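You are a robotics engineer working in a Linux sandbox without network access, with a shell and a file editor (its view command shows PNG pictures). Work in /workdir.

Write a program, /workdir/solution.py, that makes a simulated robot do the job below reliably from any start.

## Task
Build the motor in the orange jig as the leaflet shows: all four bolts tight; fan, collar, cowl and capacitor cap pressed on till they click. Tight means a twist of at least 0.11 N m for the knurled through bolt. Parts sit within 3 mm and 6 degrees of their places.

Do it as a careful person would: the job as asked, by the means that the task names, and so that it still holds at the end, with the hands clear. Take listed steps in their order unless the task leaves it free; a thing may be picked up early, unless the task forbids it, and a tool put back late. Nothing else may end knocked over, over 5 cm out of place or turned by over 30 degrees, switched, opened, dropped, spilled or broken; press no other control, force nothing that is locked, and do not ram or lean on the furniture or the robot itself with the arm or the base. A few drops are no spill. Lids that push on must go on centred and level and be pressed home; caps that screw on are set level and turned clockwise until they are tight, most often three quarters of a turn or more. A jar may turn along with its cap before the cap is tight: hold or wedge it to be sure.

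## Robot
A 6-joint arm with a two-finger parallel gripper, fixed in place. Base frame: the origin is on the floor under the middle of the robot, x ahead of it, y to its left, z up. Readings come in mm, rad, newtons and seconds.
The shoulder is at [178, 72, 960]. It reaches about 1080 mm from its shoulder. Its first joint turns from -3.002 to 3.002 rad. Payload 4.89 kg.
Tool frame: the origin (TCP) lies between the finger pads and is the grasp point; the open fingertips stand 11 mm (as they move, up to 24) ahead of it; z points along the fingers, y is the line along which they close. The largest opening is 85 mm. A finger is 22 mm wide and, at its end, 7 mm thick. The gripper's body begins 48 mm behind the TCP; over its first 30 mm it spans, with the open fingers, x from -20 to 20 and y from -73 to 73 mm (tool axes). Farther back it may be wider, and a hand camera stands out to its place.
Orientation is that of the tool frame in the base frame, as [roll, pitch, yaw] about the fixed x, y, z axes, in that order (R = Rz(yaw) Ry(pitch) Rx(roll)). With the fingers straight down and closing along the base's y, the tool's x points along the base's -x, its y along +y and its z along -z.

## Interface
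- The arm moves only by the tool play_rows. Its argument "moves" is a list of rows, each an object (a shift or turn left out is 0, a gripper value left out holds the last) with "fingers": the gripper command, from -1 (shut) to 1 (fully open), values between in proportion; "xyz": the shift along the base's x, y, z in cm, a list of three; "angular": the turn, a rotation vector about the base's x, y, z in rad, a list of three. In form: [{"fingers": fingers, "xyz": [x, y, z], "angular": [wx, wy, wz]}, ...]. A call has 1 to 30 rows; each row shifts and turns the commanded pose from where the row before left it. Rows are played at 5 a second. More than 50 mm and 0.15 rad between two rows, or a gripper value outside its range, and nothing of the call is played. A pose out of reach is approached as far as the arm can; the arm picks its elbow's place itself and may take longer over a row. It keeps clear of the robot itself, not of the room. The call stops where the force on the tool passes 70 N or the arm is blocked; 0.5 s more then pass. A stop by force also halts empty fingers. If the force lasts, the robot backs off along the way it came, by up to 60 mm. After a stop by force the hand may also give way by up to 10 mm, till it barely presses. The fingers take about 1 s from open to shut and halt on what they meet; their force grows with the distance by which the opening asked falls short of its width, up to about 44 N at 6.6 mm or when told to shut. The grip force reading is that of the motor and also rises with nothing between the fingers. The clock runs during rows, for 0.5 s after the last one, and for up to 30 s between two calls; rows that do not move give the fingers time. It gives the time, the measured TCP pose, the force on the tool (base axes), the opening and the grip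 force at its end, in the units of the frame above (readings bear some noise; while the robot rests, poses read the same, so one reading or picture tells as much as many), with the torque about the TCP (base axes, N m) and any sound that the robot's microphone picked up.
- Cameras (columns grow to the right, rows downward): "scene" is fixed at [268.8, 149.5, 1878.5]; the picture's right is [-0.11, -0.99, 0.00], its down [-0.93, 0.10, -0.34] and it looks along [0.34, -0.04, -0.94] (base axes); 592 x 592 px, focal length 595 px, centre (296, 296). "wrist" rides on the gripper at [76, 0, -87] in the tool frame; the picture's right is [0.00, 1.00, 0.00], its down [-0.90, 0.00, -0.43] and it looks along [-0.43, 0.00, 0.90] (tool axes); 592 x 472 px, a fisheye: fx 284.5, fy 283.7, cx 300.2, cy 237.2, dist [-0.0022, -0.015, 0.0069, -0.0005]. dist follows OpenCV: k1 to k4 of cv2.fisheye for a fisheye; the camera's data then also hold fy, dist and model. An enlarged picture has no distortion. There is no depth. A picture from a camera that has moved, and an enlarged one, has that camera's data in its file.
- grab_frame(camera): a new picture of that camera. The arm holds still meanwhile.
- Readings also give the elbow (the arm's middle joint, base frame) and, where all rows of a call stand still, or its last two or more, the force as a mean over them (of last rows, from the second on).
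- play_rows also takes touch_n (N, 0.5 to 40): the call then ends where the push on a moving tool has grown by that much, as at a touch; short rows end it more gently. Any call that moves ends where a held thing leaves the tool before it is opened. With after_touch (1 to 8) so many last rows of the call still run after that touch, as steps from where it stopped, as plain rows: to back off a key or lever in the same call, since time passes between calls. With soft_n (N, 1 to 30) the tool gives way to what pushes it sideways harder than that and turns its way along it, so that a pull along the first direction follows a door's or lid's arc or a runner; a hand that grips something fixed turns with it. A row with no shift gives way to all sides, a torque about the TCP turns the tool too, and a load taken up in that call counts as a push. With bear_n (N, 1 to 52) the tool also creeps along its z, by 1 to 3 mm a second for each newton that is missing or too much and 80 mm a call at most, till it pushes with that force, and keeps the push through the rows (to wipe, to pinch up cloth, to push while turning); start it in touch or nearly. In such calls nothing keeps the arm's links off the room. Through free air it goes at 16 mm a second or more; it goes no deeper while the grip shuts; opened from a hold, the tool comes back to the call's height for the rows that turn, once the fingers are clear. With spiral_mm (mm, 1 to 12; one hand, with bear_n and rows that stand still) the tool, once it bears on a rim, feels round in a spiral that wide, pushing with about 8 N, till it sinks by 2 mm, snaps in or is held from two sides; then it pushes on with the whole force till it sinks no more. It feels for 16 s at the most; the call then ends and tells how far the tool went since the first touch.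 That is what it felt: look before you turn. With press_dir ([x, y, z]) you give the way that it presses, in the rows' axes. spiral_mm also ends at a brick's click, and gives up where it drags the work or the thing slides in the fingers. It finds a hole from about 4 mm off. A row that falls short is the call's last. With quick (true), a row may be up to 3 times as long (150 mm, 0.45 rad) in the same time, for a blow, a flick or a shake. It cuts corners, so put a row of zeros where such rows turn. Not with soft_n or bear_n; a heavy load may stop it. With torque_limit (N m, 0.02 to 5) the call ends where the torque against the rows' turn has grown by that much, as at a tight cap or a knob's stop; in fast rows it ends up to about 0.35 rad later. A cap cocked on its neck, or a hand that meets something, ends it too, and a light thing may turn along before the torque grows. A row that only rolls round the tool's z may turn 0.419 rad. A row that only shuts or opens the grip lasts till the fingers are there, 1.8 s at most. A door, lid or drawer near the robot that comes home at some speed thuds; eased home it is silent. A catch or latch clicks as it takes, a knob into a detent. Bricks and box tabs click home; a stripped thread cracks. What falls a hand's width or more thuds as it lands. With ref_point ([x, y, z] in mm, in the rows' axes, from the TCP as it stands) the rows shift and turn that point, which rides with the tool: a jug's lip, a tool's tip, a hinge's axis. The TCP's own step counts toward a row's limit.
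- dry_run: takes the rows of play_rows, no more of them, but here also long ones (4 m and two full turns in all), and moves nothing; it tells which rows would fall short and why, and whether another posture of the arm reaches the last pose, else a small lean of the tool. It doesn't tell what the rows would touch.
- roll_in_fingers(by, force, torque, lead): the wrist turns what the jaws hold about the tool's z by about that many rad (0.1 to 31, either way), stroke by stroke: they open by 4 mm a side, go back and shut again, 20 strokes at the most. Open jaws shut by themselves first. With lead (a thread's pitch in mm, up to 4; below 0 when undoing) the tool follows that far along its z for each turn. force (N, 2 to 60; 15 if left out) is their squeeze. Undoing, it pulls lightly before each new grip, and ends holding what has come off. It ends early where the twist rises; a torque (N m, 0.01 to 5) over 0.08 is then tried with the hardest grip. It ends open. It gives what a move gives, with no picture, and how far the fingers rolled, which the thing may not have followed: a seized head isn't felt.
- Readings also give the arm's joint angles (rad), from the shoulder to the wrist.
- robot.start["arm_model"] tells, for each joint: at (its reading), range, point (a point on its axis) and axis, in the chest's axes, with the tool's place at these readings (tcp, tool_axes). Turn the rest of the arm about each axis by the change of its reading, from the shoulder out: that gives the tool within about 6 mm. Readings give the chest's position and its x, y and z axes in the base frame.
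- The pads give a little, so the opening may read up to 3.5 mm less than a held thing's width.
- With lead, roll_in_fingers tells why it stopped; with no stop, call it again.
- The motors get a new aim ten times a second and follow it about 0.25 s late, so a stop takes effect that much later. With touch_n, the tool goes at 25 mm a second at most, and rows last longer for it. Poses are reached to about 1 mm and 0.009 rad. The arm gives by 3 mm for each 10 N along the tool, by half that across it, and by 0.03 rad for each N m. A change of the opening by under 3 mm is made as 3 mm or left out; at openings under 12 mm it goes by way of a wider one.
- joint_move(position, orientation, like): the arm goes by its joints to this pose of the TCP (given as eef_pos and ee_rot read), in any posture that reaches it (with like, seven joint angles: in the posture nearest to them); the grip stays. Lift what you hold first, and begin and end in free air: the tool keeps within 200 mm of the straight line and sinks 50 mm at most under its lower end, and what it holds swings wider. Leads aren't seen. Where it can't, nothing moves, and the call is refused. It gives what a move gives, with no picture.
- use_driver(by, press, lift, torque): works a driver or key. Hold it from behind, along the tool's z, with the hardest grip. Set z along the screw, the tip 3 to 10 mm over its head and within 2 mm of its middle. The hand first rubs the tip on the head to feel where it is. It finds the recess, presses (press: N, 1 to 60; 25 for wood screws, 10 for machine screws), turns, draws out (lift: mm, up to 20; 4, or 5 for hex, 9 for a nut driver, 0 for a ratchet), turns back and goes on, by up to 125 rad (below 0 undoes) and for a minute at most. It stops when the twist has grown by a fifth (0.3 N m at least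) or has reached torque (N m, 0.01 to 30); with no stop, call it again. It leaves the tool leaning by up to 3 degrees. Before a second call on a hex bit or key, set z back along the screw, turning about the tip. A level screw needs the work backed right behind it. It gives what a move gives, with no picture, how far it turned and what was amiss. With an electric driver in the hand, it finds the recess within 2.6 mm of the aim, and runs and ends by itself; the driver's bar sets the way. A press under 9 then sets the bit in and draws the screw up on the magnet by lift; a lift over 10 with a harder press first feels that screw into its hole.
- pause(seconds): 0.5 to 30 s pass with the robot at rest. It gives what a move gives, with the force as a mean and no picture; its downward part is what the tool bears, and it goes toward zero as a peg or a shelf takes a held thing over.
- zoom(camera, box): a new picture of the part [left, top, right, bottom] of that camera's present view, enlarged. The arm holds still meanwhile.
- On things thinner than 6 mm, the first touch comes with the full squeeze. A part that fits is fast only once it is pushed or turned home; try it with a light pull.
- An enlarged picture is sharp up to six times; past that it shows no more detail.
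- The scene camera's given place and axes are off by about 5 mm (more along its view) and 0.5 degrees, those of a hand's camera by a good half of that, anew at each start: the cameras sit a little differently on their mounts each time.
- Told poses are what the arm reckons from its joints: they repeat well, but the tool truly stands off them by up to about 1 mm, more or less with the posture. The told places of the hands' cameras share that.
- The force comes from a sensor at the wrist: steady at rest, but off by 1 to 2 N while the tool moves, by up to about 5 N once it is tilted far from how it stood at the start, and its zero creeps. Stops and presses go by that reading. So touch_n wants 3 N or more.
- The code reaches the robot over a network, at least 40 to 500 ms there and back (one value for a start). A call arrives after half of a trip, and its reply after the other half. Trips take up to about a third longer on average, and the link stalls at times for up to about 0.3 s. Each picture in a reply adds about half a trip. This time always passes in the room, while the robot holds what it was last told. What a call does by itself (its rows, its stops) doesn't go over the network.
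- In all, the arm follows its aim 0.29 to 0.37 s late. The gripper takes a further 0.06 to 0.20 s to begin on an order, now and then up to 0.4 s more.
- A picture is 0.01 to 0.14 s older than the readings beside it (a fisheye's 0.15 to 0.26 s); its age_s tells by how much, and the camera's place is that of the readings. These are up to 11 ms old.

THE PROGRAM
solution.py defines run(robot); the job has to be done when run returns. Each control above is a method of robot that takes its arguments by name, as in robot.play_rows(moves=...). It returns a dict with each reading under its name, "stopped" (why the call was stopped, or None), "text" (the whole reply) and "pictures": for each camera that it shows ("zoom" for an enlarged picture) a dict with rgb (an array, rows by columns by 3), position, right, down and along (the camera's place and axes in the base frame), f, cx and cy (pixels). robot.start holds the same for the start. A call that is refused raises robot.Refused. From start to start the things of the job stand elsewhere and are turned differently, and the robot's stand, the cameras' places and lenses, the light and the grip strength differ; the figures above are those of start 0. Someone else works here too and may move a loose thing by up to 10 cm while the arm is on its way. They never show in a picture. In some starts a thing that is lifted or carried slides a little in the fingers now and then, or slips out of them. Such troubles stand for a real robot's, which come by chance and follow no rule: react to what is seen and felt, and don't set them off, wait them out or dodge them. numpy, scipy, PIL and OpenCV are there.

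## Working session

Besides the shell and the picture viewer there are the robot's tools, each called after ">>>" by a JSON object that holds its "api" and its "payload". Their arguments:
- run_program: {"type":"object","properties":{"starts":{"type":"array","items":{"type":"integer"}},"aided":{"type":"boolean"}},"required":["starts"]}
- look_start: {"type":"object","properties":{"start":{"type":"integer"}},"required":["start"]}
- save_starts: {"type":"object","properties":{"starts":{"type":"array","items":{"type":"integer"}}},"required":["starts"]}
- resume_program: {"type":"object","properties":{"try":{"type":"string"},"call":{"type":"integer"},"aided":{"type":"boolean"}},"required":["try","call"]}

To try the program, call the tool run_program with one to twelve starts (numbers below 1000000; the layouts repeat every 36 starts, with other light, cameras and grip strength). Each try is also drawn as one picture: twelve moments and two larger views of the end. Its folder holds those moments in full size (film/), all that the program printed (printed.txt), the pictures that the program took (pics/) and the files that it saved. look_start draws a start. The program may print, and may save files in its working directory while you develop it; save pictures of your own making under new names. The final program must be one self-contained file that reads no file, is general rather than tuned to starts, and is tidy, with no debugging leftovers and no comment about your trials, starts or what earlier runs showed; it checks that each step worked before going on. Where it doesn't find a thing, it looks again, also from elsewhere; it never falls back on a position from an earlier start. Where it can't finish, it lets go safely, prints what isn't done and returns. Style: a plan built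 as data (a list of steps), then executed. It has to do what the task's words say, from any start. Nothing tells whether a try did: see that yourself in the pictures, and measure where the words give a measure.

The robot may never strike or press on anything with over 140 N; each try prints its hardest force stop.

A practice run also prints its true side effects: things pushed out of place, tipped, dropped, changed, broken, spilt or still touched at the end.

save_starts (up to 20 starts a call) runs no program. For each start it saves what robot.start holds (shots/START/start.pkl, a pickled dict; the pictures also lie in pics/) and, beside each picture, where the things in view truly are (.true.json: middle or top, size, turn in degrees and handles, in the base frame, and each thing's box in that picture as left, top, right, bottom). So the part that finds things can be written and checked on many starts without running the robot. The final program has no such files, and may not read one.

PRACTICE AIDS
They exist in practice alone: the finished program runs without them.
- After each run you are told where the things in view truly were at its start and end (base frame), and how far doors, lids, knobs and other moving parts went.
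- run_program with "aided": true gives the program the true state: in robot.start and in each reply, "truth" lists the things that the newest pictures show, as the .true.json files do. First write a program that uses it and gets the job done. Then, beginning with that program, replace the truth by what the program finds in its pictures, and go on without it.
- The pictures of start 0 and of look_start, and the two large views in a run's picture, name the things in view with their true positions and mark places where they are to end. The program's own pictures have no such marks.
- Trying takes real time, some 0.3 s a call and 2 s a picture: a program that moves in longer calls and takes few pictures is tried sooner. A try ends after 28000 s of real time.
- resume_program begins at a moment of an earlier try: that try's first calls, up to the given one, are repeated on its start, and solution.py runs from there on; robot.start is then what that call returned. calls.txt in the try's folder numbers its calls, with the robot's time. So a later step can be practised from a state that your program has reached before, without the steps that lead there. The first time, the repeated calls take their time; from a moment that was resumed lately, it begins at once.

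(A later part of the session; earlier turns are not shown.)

View /tmp/a.png

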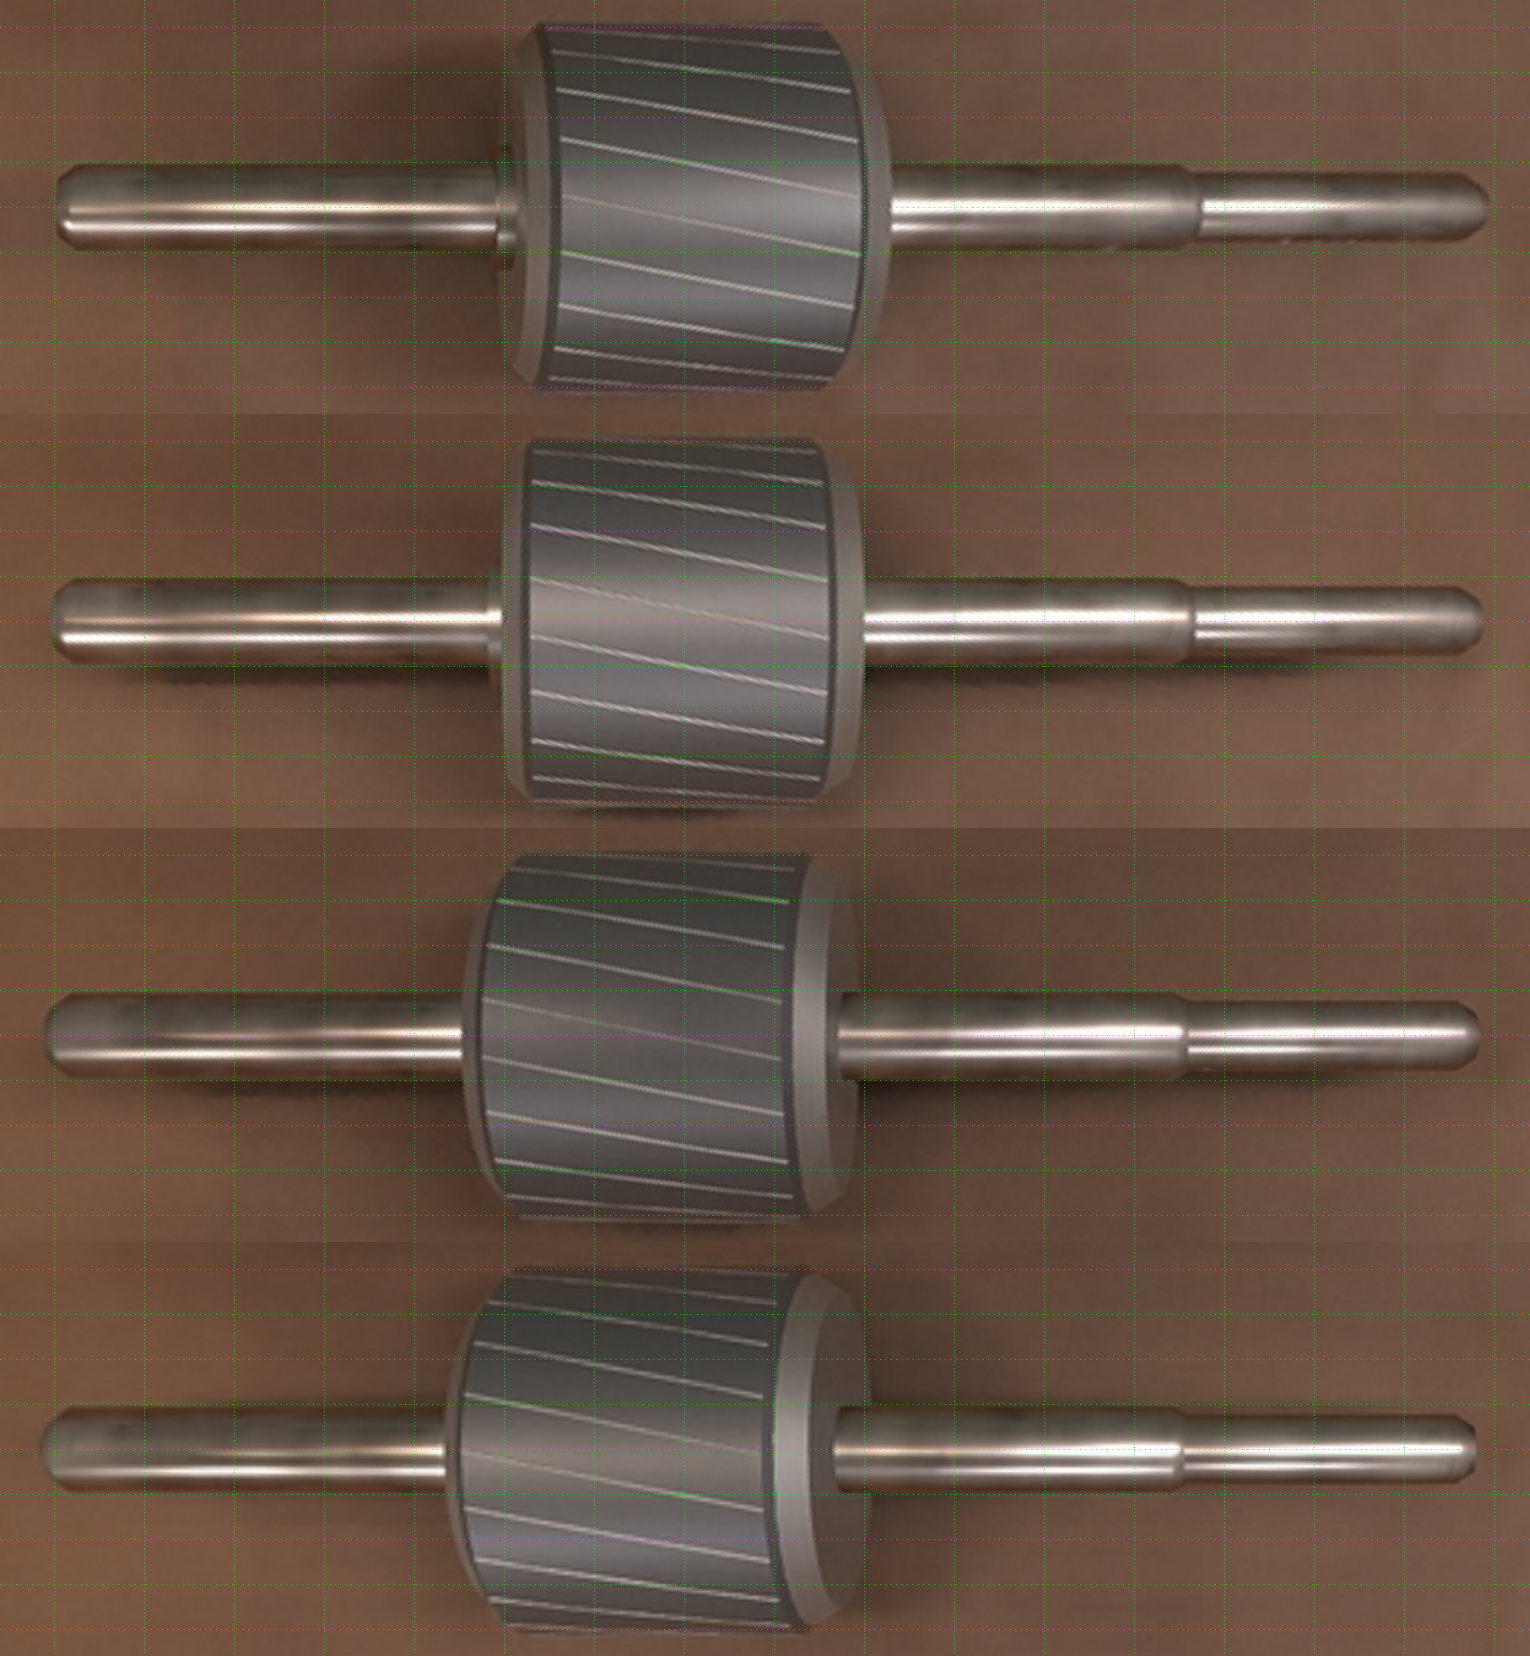

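```bash
cd /workdir && ls && wc -l src/*.py *.py
```

```text
__pycache__
ba0.py
ba1.py
colstat.py
data
dev.py
devrun.py
geo.py
geo0.pkl
geo1.pkl
grip.pkl
he0.npy
lib0.py
mont.py
obs0.pkl
pics
runs
s2.py
s3.py
s4.py
scan.py
shots
show.sh
solution.py
src
start0
t1.py
t2.py
t3.py
t4.py
x1.py
x2.py
  214 src/a_arm.py
  170 src/b_shapes.py
  213 src/c_vision.py
  127 src/d_bench.py
   31 src/e_eye.py
  161 src/f_hands.py
   16 ba0.py
   27 ba1.py
   25 colstat.py
   15 dev.py
   48 devrun.py
   50 geo.py
   43 lib0.py
   13 mont.py
   11 s2.py
   22 s3.py
   14 s4.py
   56 scan.py
   17 solution.py
   13 t1.py
   15 t2.py
   16 t3.py
   22 t4.py
   38 x1.py
   46 x2.py
 1423 total
```

```bash
cd /workdir && cat src/a_arm.py src/b_shapes.py
```

```text
import cv2
import numpy as np
from scipy.optimize import least_squares
from scipy.spatial.transform import Rotation

# ---------------------------------------------------------------- poses
# Lengths are in mm and angles in rad. A pose is a 4 x 4 matrix in the base frame.

UP = np.array([0.0, 0.0, 1.0])
FINGERS_DOWN = np.diag([-1.0, 1.0, -1.0])


class Trouble(Exception):
    """A step did not work out."""


def unit(v):
    return v / np.maximum(np.linalg.norm(v, axis=-1, keepdims=True), 1e-9)


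def wrap(angle, period=2 * np.pi):
    return (angle + period / 2) % period - period / 2


def level(angle):
    """The horizontal unit vector with this bearing."""
    return np.array([np.cos(angle), np.sin(angle), 0.0])


def turn(vector):
    return Rotation.from_rotvec(vector).as_matrix()


def turn_vector(matrix):
    return Rotation.from_matrix(matrix).as_rotvec()


def pose(place=(0, 0, 0), axes=np.eye(3)):
    result = np.eye(4)
    result[:3, :3], result[:3, 3] = axes, place
    return result


def upright(place, yaw=0.0):
    return pose(place, turn(yaw * UP))


def shifted(start, by):
    return pose(start[:3, 3] + by, start[:3, :3])


def apply(frame, points):
    return np.asarray(points, float) @ frame[:3, :3].T + frame[:3, 3]


def inverse(frame):
    return pose(-frame[:3, :3].T @ frame[:3, 3], frame[:3, :3].T)


def yaw_and_lean(axes):
    """Splits a turn into one about the vertical and the lean (a rotation vector) before it."""
    yaw = np.arctan2(axes[1, 0] - axes[0, 1], axes[0, 0] + axes[1, 1])
    return yaw, turn_vector(turn(-yaw * UP) @ axes)


def yaw_of(frame):
    return yaw_and_lean(frame[:3, :3])[0]


def lean_of(frame):
    return np.arccos(np.clip(frame[2, 2], -1, 1))


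def hand_axes(heading, tilt=0.0):
    """Fingers down with the camera looking along the heading; a tilt swings the fingers that way."""
    return turn(heading * UP) @ turn([0, -tilt, 0]) @ FINGERS_DOWN


def heading_of(tool):
    return yaw_and_lean(tool[:3, :3] @ FINGERS_DOWN)[0]


# ---------------------------------------------------------------- the arm

WRIST_BACK, WRIST_LINK, WRIST_ASIDE, ARM_REACH = 242.0, 100.0, 127.0, 805.0
MAX_ROLL = 2.85
FULL_OPENING = 85.0


def tip_ahead(opening):
    """How far the fingertips stand ahead of the TCP."""
    return np.interp(opening, [0, 12, 25, 42, 53, 64, 75, 85], [24, 24.2, 23.9, 22.3, 20.4, 17.8, 14.6, 11])


def finger_command(opening):
    return float(np.clip(2 * opening / FULL_OPENING - 1, -1, 1))


class Arm:
    """The robot's controls, with the newest readings."""

    def __init__(self, robot):
        self.robot = robot
        self.shoulder = np.array(robot.start["arm_model"]["point"][0]) + robot.start["chest position"]
        self.heard = ""
        self.note(robot.start)

    def note(self, reply):
        self.reply = reply
        self.tool = pose(reply["eef_pos"], Rotation.from_euler("xyz", reply["ee_rot"]).as_matrix())
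        self.force = np.array(reply["wrist_force"], float)
        self.opening = reply["width"]
        self.heard += " ".join(str(value) for key, value in reply.items() if "sound" in key or "hear" in key)
        return reply

    @property
    def place(self):
        return self.tool[:3, 3]

    def play(self, rows, **options):
        """Plays the rows; returns why they were stopped, or None."""
        for first in range(0, len(rows), 30):
            reply = self.note(self.robot.play_rows(moves=rows[first:first + 30], **options))
            if reply["stopped"]:
                return reply["stopped"]
        return None

    def rest(self, seconds=0.5):
        self.note(self.robot.pause(seconds=seconds))

    def set_opening(self, opening):
        self.play([{"fingers": finger_command(opening)}])

    def wrist(self, tool):
        """The two wrist joints' centres and the axis of the arm's plane for a tool pose."""
        outer = tool[:3, 3] - WRIST_BACK * tool[:3, 2]
        x, y, _ = outer - self.shoulder
        bearing = np.arctan2(y, x) - np.arcsin(min(WRIST_ASIDE / np.hypot(x, y), 1))
        aside = level(bearing + np.pi / 2)
        return outer, outer - WRIST_LINK * unit(np.cross(tool[:3, 2], aside)), aside

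    def roll(self, tool):
        """The last joint's angle for a tool pose."""
        outer, inner, aside = self.wrist(tool)
        ahead = unit(outer - inner)
        return np.arctan2(ahead @ tool[:3, 1], -ahead @ tool[:3, 0])

    def reaches(self, tool):
        _, inner, aside = self.wrist(tool)
        stretch = np.linalg.norm(inner - WRIST_ASIDE * aside - self.shoulder)
        return 200 < stretch < ARM_REACH and abs(self.roll(tool)) < MAX_ROLL

    def way(self, goal, count, start=None):
        """Poses from the start to the goal, turning the way round that the last joint allows."""
        start = self.tool if start is None else start
        (h0, lean0), (h1, lean1) = (yaw_and_lean(t[:3, :3] @ FINGERS_DOWN) for t in (start, goal))
        b0, b1 = (np.arctan2(t[1, 3], t[0, 3]) for t in (start, goal))
        swing = self.roll(start) - self.roll(goal) + b1 - b0
        swing += wrap(h1 - h0 - swing)
        return [pose(start[:3, 3] * (1 - s) + goal[:3, 3] * s,
                     turn((h0 + s * swing) * UP) @ turn(lean0 * (1 - s) + lean1 * s) @ FINGERS_DOWN)
                for s in np.linspace(0, 1, count + 1)]

    @staticmethod
    def rows_through(poses, step, swing):
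        """Rows that lead through these poses, evenly paced."""
        spins = [turn_vector(b[:3, :3] @ a[:3, :3].T) for a, b in zip(poses, poses[1:])]
        shifts = [b[:3, 3] - a[:3, 3] for a, b in zip(poses, poses[1:])]
        costs = [max(np.linalg.norm(d) / step, np.linalg.norm(w) / swing, 1e-6) for d, w in zip(shifts, spins)]
        marks = np.r_[0, np.cumsum(costs)]
        rows, last = [], poses[0]
        for mark in np.linspace(0, marks[-1], int(np.ceil(marks[-1])) + 1)[1:]:
            k = min(np.searchsorted(marks, mark, "right") - 1, len(costs) - 1)
            s = (mark - marks[k]) / costs[k]
            here = pose(poses[k][:3, 3] + s * shifts[k], turn(s * spins[k]) @ poses[k][:3, :3])
            rows.append(row(here[:3, 3] - last[:3, 3], turn_vector(here[:3, :3] @ last[:3, :3].T)))
            last = here
        return rows

    def follow(self, legs, step=40.0, swing=0.14, opening=None):
        """Moves through free air along each list of poses, and comes to rest after each."""
        rows, last = [], self.tool
        for leg in legs:
            rows += self.rows_through([last, *leg], step, swing) + [row()]
            last = leg[-1]
        if opening is not None:
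            rows[0]["fingers"] = finger_command(opening)
        stopped = self.play(rows)
        if stopped:
            raise Trouble("the arm was stopped on its way: " + stopped)

    def move(self, goal, **pace):
        self.follow([self.way(goal, 12)[1:]], **pace)

    def trim(self, goal, within=0.55):
        """Closes the last millimetre sideways. The arm skips smaller steps, so it swings out and back."""
        for _ in range(3):
            miss = (goal[:3, 3] - self.place) * [1, 1, 0]
            if np.linalg.norm(miss) < within:
                return
            self.play([row(miss + 1.5 * unit(miss)), row(-1.5 * unit(miss)), row()])

    def feel(self, by, force=4.0, step=3.0, **options):
        """Shifts the tool in a straight line; returns whether a touch ended that early."""
        count = max(1, int(np.ceil(np.linalg.norm(by) / step)))
        return self.play([row(np.asarray(by) / count)] * count, touch_n=force, **options) is not None

    def shift(self, by, step=20.0):
        count = max(1, int(np.ceil(np.linalg.norm(by) / step)))
        return self.play([row(np.asarray(by) / count)] * count)


def row(shift=(0, 0, 0), spin=(0, 0, 0)):
    return {"xyz": [float(v) / 10 for v in shift], "angular": [float(v) for v in spin]}
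from a_arm import *  # dev

# ---------------------------------------------------------------- the things' shapes
# Each has its origin under the middle of its foot, with z along its axis.


def ring(z, radius, centre=(0, 0), arc=(0, 2 * np.pi)):
    """Points and directions along a circular edge."""
    count = int(np.clip((arc[1] - arc[0]) * radius / 1.5, 5, 36 * (arc[1] - arc[0]) / (2 * np.pi) + 1))
    a = arc[0] + (np.arange(count) + 0.5) / count * (arc[1] - arc[0])
    return np.stack([centre[0] + radius * np.cos(a), centre[1] + radius * np.sin(a), z + 0 * a,
                     -np.sin(a), np.cos(a), 0 * a], 1)


def line(start, end, count=10):
    start, end = np.array(start, float), np.array(end, float)
    return np.c_[np.linspace(start, end, count), np.tile(unit(end - start), (count, 1))]


def fourfold(*edges):
    edges = np.vstack(edges)
    return np.vstack([np.c_[edges[:, :3] @ r.T, edges[:, 3:] @ r.T]
                      for r in (turn(k * np.pi / 2 * UP) for k in range(4))])


def square(z, half, straight):
    return fourfold(line((half, -straight, z), (half, straight, z), 12))


def block(z0, z1, half_x, half_y, centre=(0, 0), corner=0.0):
    return [*centre, half_x, half_y, corner, z0, z1]


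def drum(z0, z1, radius, centre=(0, 0)):
    return block(z0, z1, radius, radius, centre, radius)


def distance_to(solids, points):
    """Signed distance from points to the nearest of these blocks and drums."""
    nearest = np.full(points.shape[:-1], np.inf)
    x, y, z = points[..., 0], points[..., 1], points[..., 2]
    for cx, cy, half_x, half_y, corner, z0, z1 in solids:
        dx, dy = np.abs(x - cx) - half_x + corner, np.abs(y - cy) - half_y + corner
        side = np.hypot(np.maximum(dx, 0), np.maximum(dy, 0)) + np.minimum(np.maximum(dx, dy), 0) - corner
        high = np.maximum(z0 - z, z - z1)
        nearest = np.minimum(nearest, np.hypot(np.maximum(side, 0), np.maximum(high, 0))
                             + np.minimum(np.maximum(side, high), 0))
    return nearest


class Shape:
    """edges: what a camera sees of it; flanks (radius, z0, z1): round sides seen in outline;
    solids: the room it takes; colours (radius from, to, colour): rings round its axis at the height `face`;
    period: the turn after which it looks the same (0 if it is round)."""

    def __init__(self, edges, solids, face, colours, flanks=(), period=0.0):
        self.edges, self.solids, self.flanks = np.vstack(edges), np.array(solids, float), flanks
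        self.face, self.colours, self.period = face, colours, period
        self.height = self.solids[:, 6].max()
        self.radius = max(np.hypot(abs(s[0]) + s[2] - s[4], abs(s[1]) + s[3] - s[4]) + s[4] for s in self.solids)

    def outline(self, eye):
        """The edges that are seen from this point of the shape's own frame."""
        edges = [self.edges]
        for radius, z0, z1 in self.flanks:
            spread = np.arccos(min(radius / max(np.hypot(eye[0], eye[1]), 1e-6), 1))
            if np.hypot(eye[0], eye[1]) > 0.2 * abs(eye[2] - z1) and spread > 0.5:
                for side in (-spread, spread):
                    foot = radius * level(np.arctan2(eye[1], eye[0]) + side)
                    edges.append(line(foot + z0 * UP, foot + z1 * UP, int(np.clip((z1 - z0) / 2.5, 4, 16))))
        edges = np.vstack(edges)
        return edges[~hidden(self.solids, edges[:, :3], eye)]

    def hull(self):
        """Points on its surface."""
        points = []
        for cx, cy, half_x, half_y, corner, z0, z1 in self.solids:
            a = np.arange(8) * np.pi / 4 + np.pi / 8
            x = cx + np.sign(np.cos(a)) * (half_x - corner) + corner * np.cos(a)
            y = cy + np.sign(np.sin(a)) * (half_y - corner) + corner * np.sin(a)
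            rim = np.c_[x, y]
            rim = np.vstack([rim, (rim + np.roll(rim, 1, 0)) / 2]) if half_x > 25 else rim
            points += [np.c_[rim, np.full(len(rim), z)] for z in np.linspace(z0, z1, int((z1 - z0) / 25) + 2)]
        return np.vstack(points)


def hidden(solids, points, eye):
    """Whether the solids stand between each point and the eye."""
    rays, length = unit(eye - points), np.linalg.norm(eye - points, axis=-1)
    gone, blocked = np.full(len(points), 1.2), np.zeros(len(points), bool)
    for _ in range(14):
        room = distance_to(solids, points + gone[:, None] * rays)
        blocked |= (room < -0.15) & (gone < length)
        gone += np.maximum(room, 0) + 1.5
    return blocked


QUARTER = np.pi / 2
BOLT_HOLES = [(33, 33), (-33, 33), (-33, -33), (33, -33)]
CUP = (63.0, 0.0)
RACK_SLOTS = [(54.0 + 32 * k, 0.0) for k in range(4)]

SHAPES = {
    "jig": Shape(
        [square(6, 64, 48), fourfold(*(line((x, s * 28, 41), (x, s * 40, 41), 4) for x in (45.5, 50) for s in (-1, 1)))],
        [block(0, 6, 64, 64, corner=4)]
        + [solid for i in (-1, 1) for j in (-1, 1) for solid in (
            block(0, 34, 12, 12, (38 * i, 38 * j)), drum(0, 10, 5, (58 * i, 58 * j)),
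            block(0, 41, 3.8, 8, (46.2 * i, 34 * j)), block(0, 41, 8, 3.8, (34 * i, 46.2 * j)))],
        6, [(30, 60, "orange"), (85, 100, "not orange")], period=QUARTER),
    "rack": Shape(
        [ring(52, 5.4), square(52, 20, 17), line((25, -20, 40), (160, -20, 40), 20), line((25, 20, 40), (160, 20, 40), 20)],
        [block(0, 52, 20, 20), block(0, 40, 94, 20, (74, 0)), block(0, 6, 114, 10, (74, 0))],
        52, [(0, 4, "dark"), (7, 18, "wood")], period=2 * np.pi),
    "stand": Shape(
        [line((-18, y, 3), (18, y, 3)) for y in (-25, 25)] + [line((x, -23, 3), (x, 23, 3)) for x in (-20, 20)]
        + [line((s * 13.5, y, 14), (s * 17, y, 14), 3) for y in (-5, 5) for s in (-1, 1)],
        [block(0, 3, 20, 25), block(0, 14, 18, 5)], 3, [(13, 18, "wood")], period=np.pi),
    "leaflet": Shape(
        [line((0, -200, 0), (0, 200, 0), 30), line((163, -200, 260), (163, 200, 260), 30)]
        + [line((8, y, 13), (155, y, 247), 20) for y in (-210, 210)],
        [block(0, 26 * (k + 1), 163 - 16.3 * k, 210, (163, 0)) for k in range(10)], 0, [], period=2 * np.pi),
    "front shield": Shape(
        [square(8, 42, 34), fourfold(ring(8, 2.8, (33, 33))), ring(18, 20), ring(18, 16.8), ring(13, 7)],
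        [block(0, 8, 42, 42, corner=6), drum(0, 13, 20)] + [drum(0, 14, 2, 38 * level(k * QUARTER)[:2]) for k in range(4)],
        10, [(22, 39, "pale"), (0, 4, "not pale")], period=QUARTER),
    "rear shield": Shape(
        [square(3.2, 46, 37), square(8, 42, 34), fourfold(ring(8, 3, (33, 33)), ring(8, 2.4, (38, 0))),
         ring(20, 5.95), ring(20, 19)],
        [block(0, 3.2, 46, 46, corner=7), block(0, 8, 42, 42, corner=6), drum(0, 20, 20)],
        18, [(9, 36, "pale"), (0, 4, "dark")], period=QUARTER),
    "stator": Shape(
        [square(68, 42, 34), fourfold(ring(68, 3, (33, 33))), ring(68, 34), ring(34, 15.5, CUP), ring(34, 14.3, CUP)],
        [block(0, 68, 42, 42, corner=6), drum(0, 34, 15.5, CUP), block(0, 53, 7, 22, (-49, 0))]
        + [drum(0, 74, 2, 38 * level(k * QUARTER)[:2]) for k in range(4)],
        68, [(35, 41, "teal"), (0, 26, "not teal")], period=2 * np.pi),
    "cowl": Shape(
        [square(37.5, 45.5, 34), ring(56.5, 18),
         fourfold(*(ring(37.5, r, arc=(0.22, QUARTER - 0.22)) for r in (29.5, 32.8, 36, 39.3)))],
        [block(0, 37.5, 45.5, 45.5, corner=10), drum(0, 57.5, 18)],
        40, [(0, 16, "teal"), (39, 44, "teal")], period=QUARTER),
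    "fan": Shape(
        [ring(21.8, 4.1), ring(21.8, 10.05), ring(1.8, 34.05)], [drum(0, 1.8, 34), drum(0, 21.8, 10)],
        4, [(14, 31, "pale"), (40, 46, "not pale")]),
    "rotor": Shape(
        [ring(53, 20.3), ring(85, 20.3), ring(87.5, 18.5), ring(50.5, 18.5), line((-1, 0, 0), (1, 0, 0), 2)],
        [drum(0, 126, 4.8), drum(53, 85, 20.3), drum(50.5, 87.5, 18.5), drum(0, 157, 3.9)],
        25, [(0, 13, "grey"), (30, 36, "not grey")], [(4.8, 4, 45), (20.3, 55, 83), (4.8, 90, 124), (3.9, 128, 153)]),
    "bearing": Shape(
        [ring(9, r) for r in (5.9, 7.62, 11.76, 14.2)], [drum(0, 9, 15)],
        9, [(8.4, 11, "red"), (12.6, 14.2, "not red"), (0, 6.6, "not red")]),
    "washer": Shape(
        [ring(2, 5.3), ring(2, 12)], [drum(0, 2, 12)], 2, [(6.1, 7.4, "red"), (8, 11, "red"), (14, 17, "not red")]),
    "sleeve": Shape(
        [ring(19, 5.9), ring(19, 8.02), ring(0, 8)], [drum(0, 19, 8)],
        19, [(6, 7.8, "brass"), (0, 4, "dark"), (14, 18, "not brass")], [(8, 2, 17)]),
    "collar": Shape(
        [ring(9, 4.92), ring(9, 8.52), ring(8.2, 4.1), ring(0, 8.5)], [drum(0, 9, 8.5)],
        9, [(5, 7.8, "black"), (0, 3.5, "dark"), (12, 16, "not grey")], [(8.5, 1.5, 7.5)]),
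    "cap": Shape(
        [ring(14.3, 12), ring(12.8, 13.5), ring(0, 13.5)], [drum(0, 12.8, 13.5), drum(0, 14.3, 12)],
        14.3, [(0, 11, "black"), (16, 20, "not grey")], [(13.5, 2, 11)]),
    "capacitor": Shape(
        [ring(55, 9.2), ring(53.5, 10.6), ring(48, 12.5), ring(42, 12.5), ring(34, 12.5)],
        [drum(0, 48, 12.5), drum(0, 53.5, 10.6), drum(0, 55, 9.2)],
        55, [(0, 8, "black"), (19, 23, "not grey")], [(12.5, 4, 46)]),
    "bolt": Shape(
        [ring(93.2, 6.6), ring(92.2, 7.4)], [drum(0, 81, 2.4), drum(80.3, 92.2, 7.4), drum(80.3, 93.2, 6.6)],
        93.2, [(0, 5.5, "grey")], [(2.4, 3, 70), (7.4, 82, 91)]),
}
```

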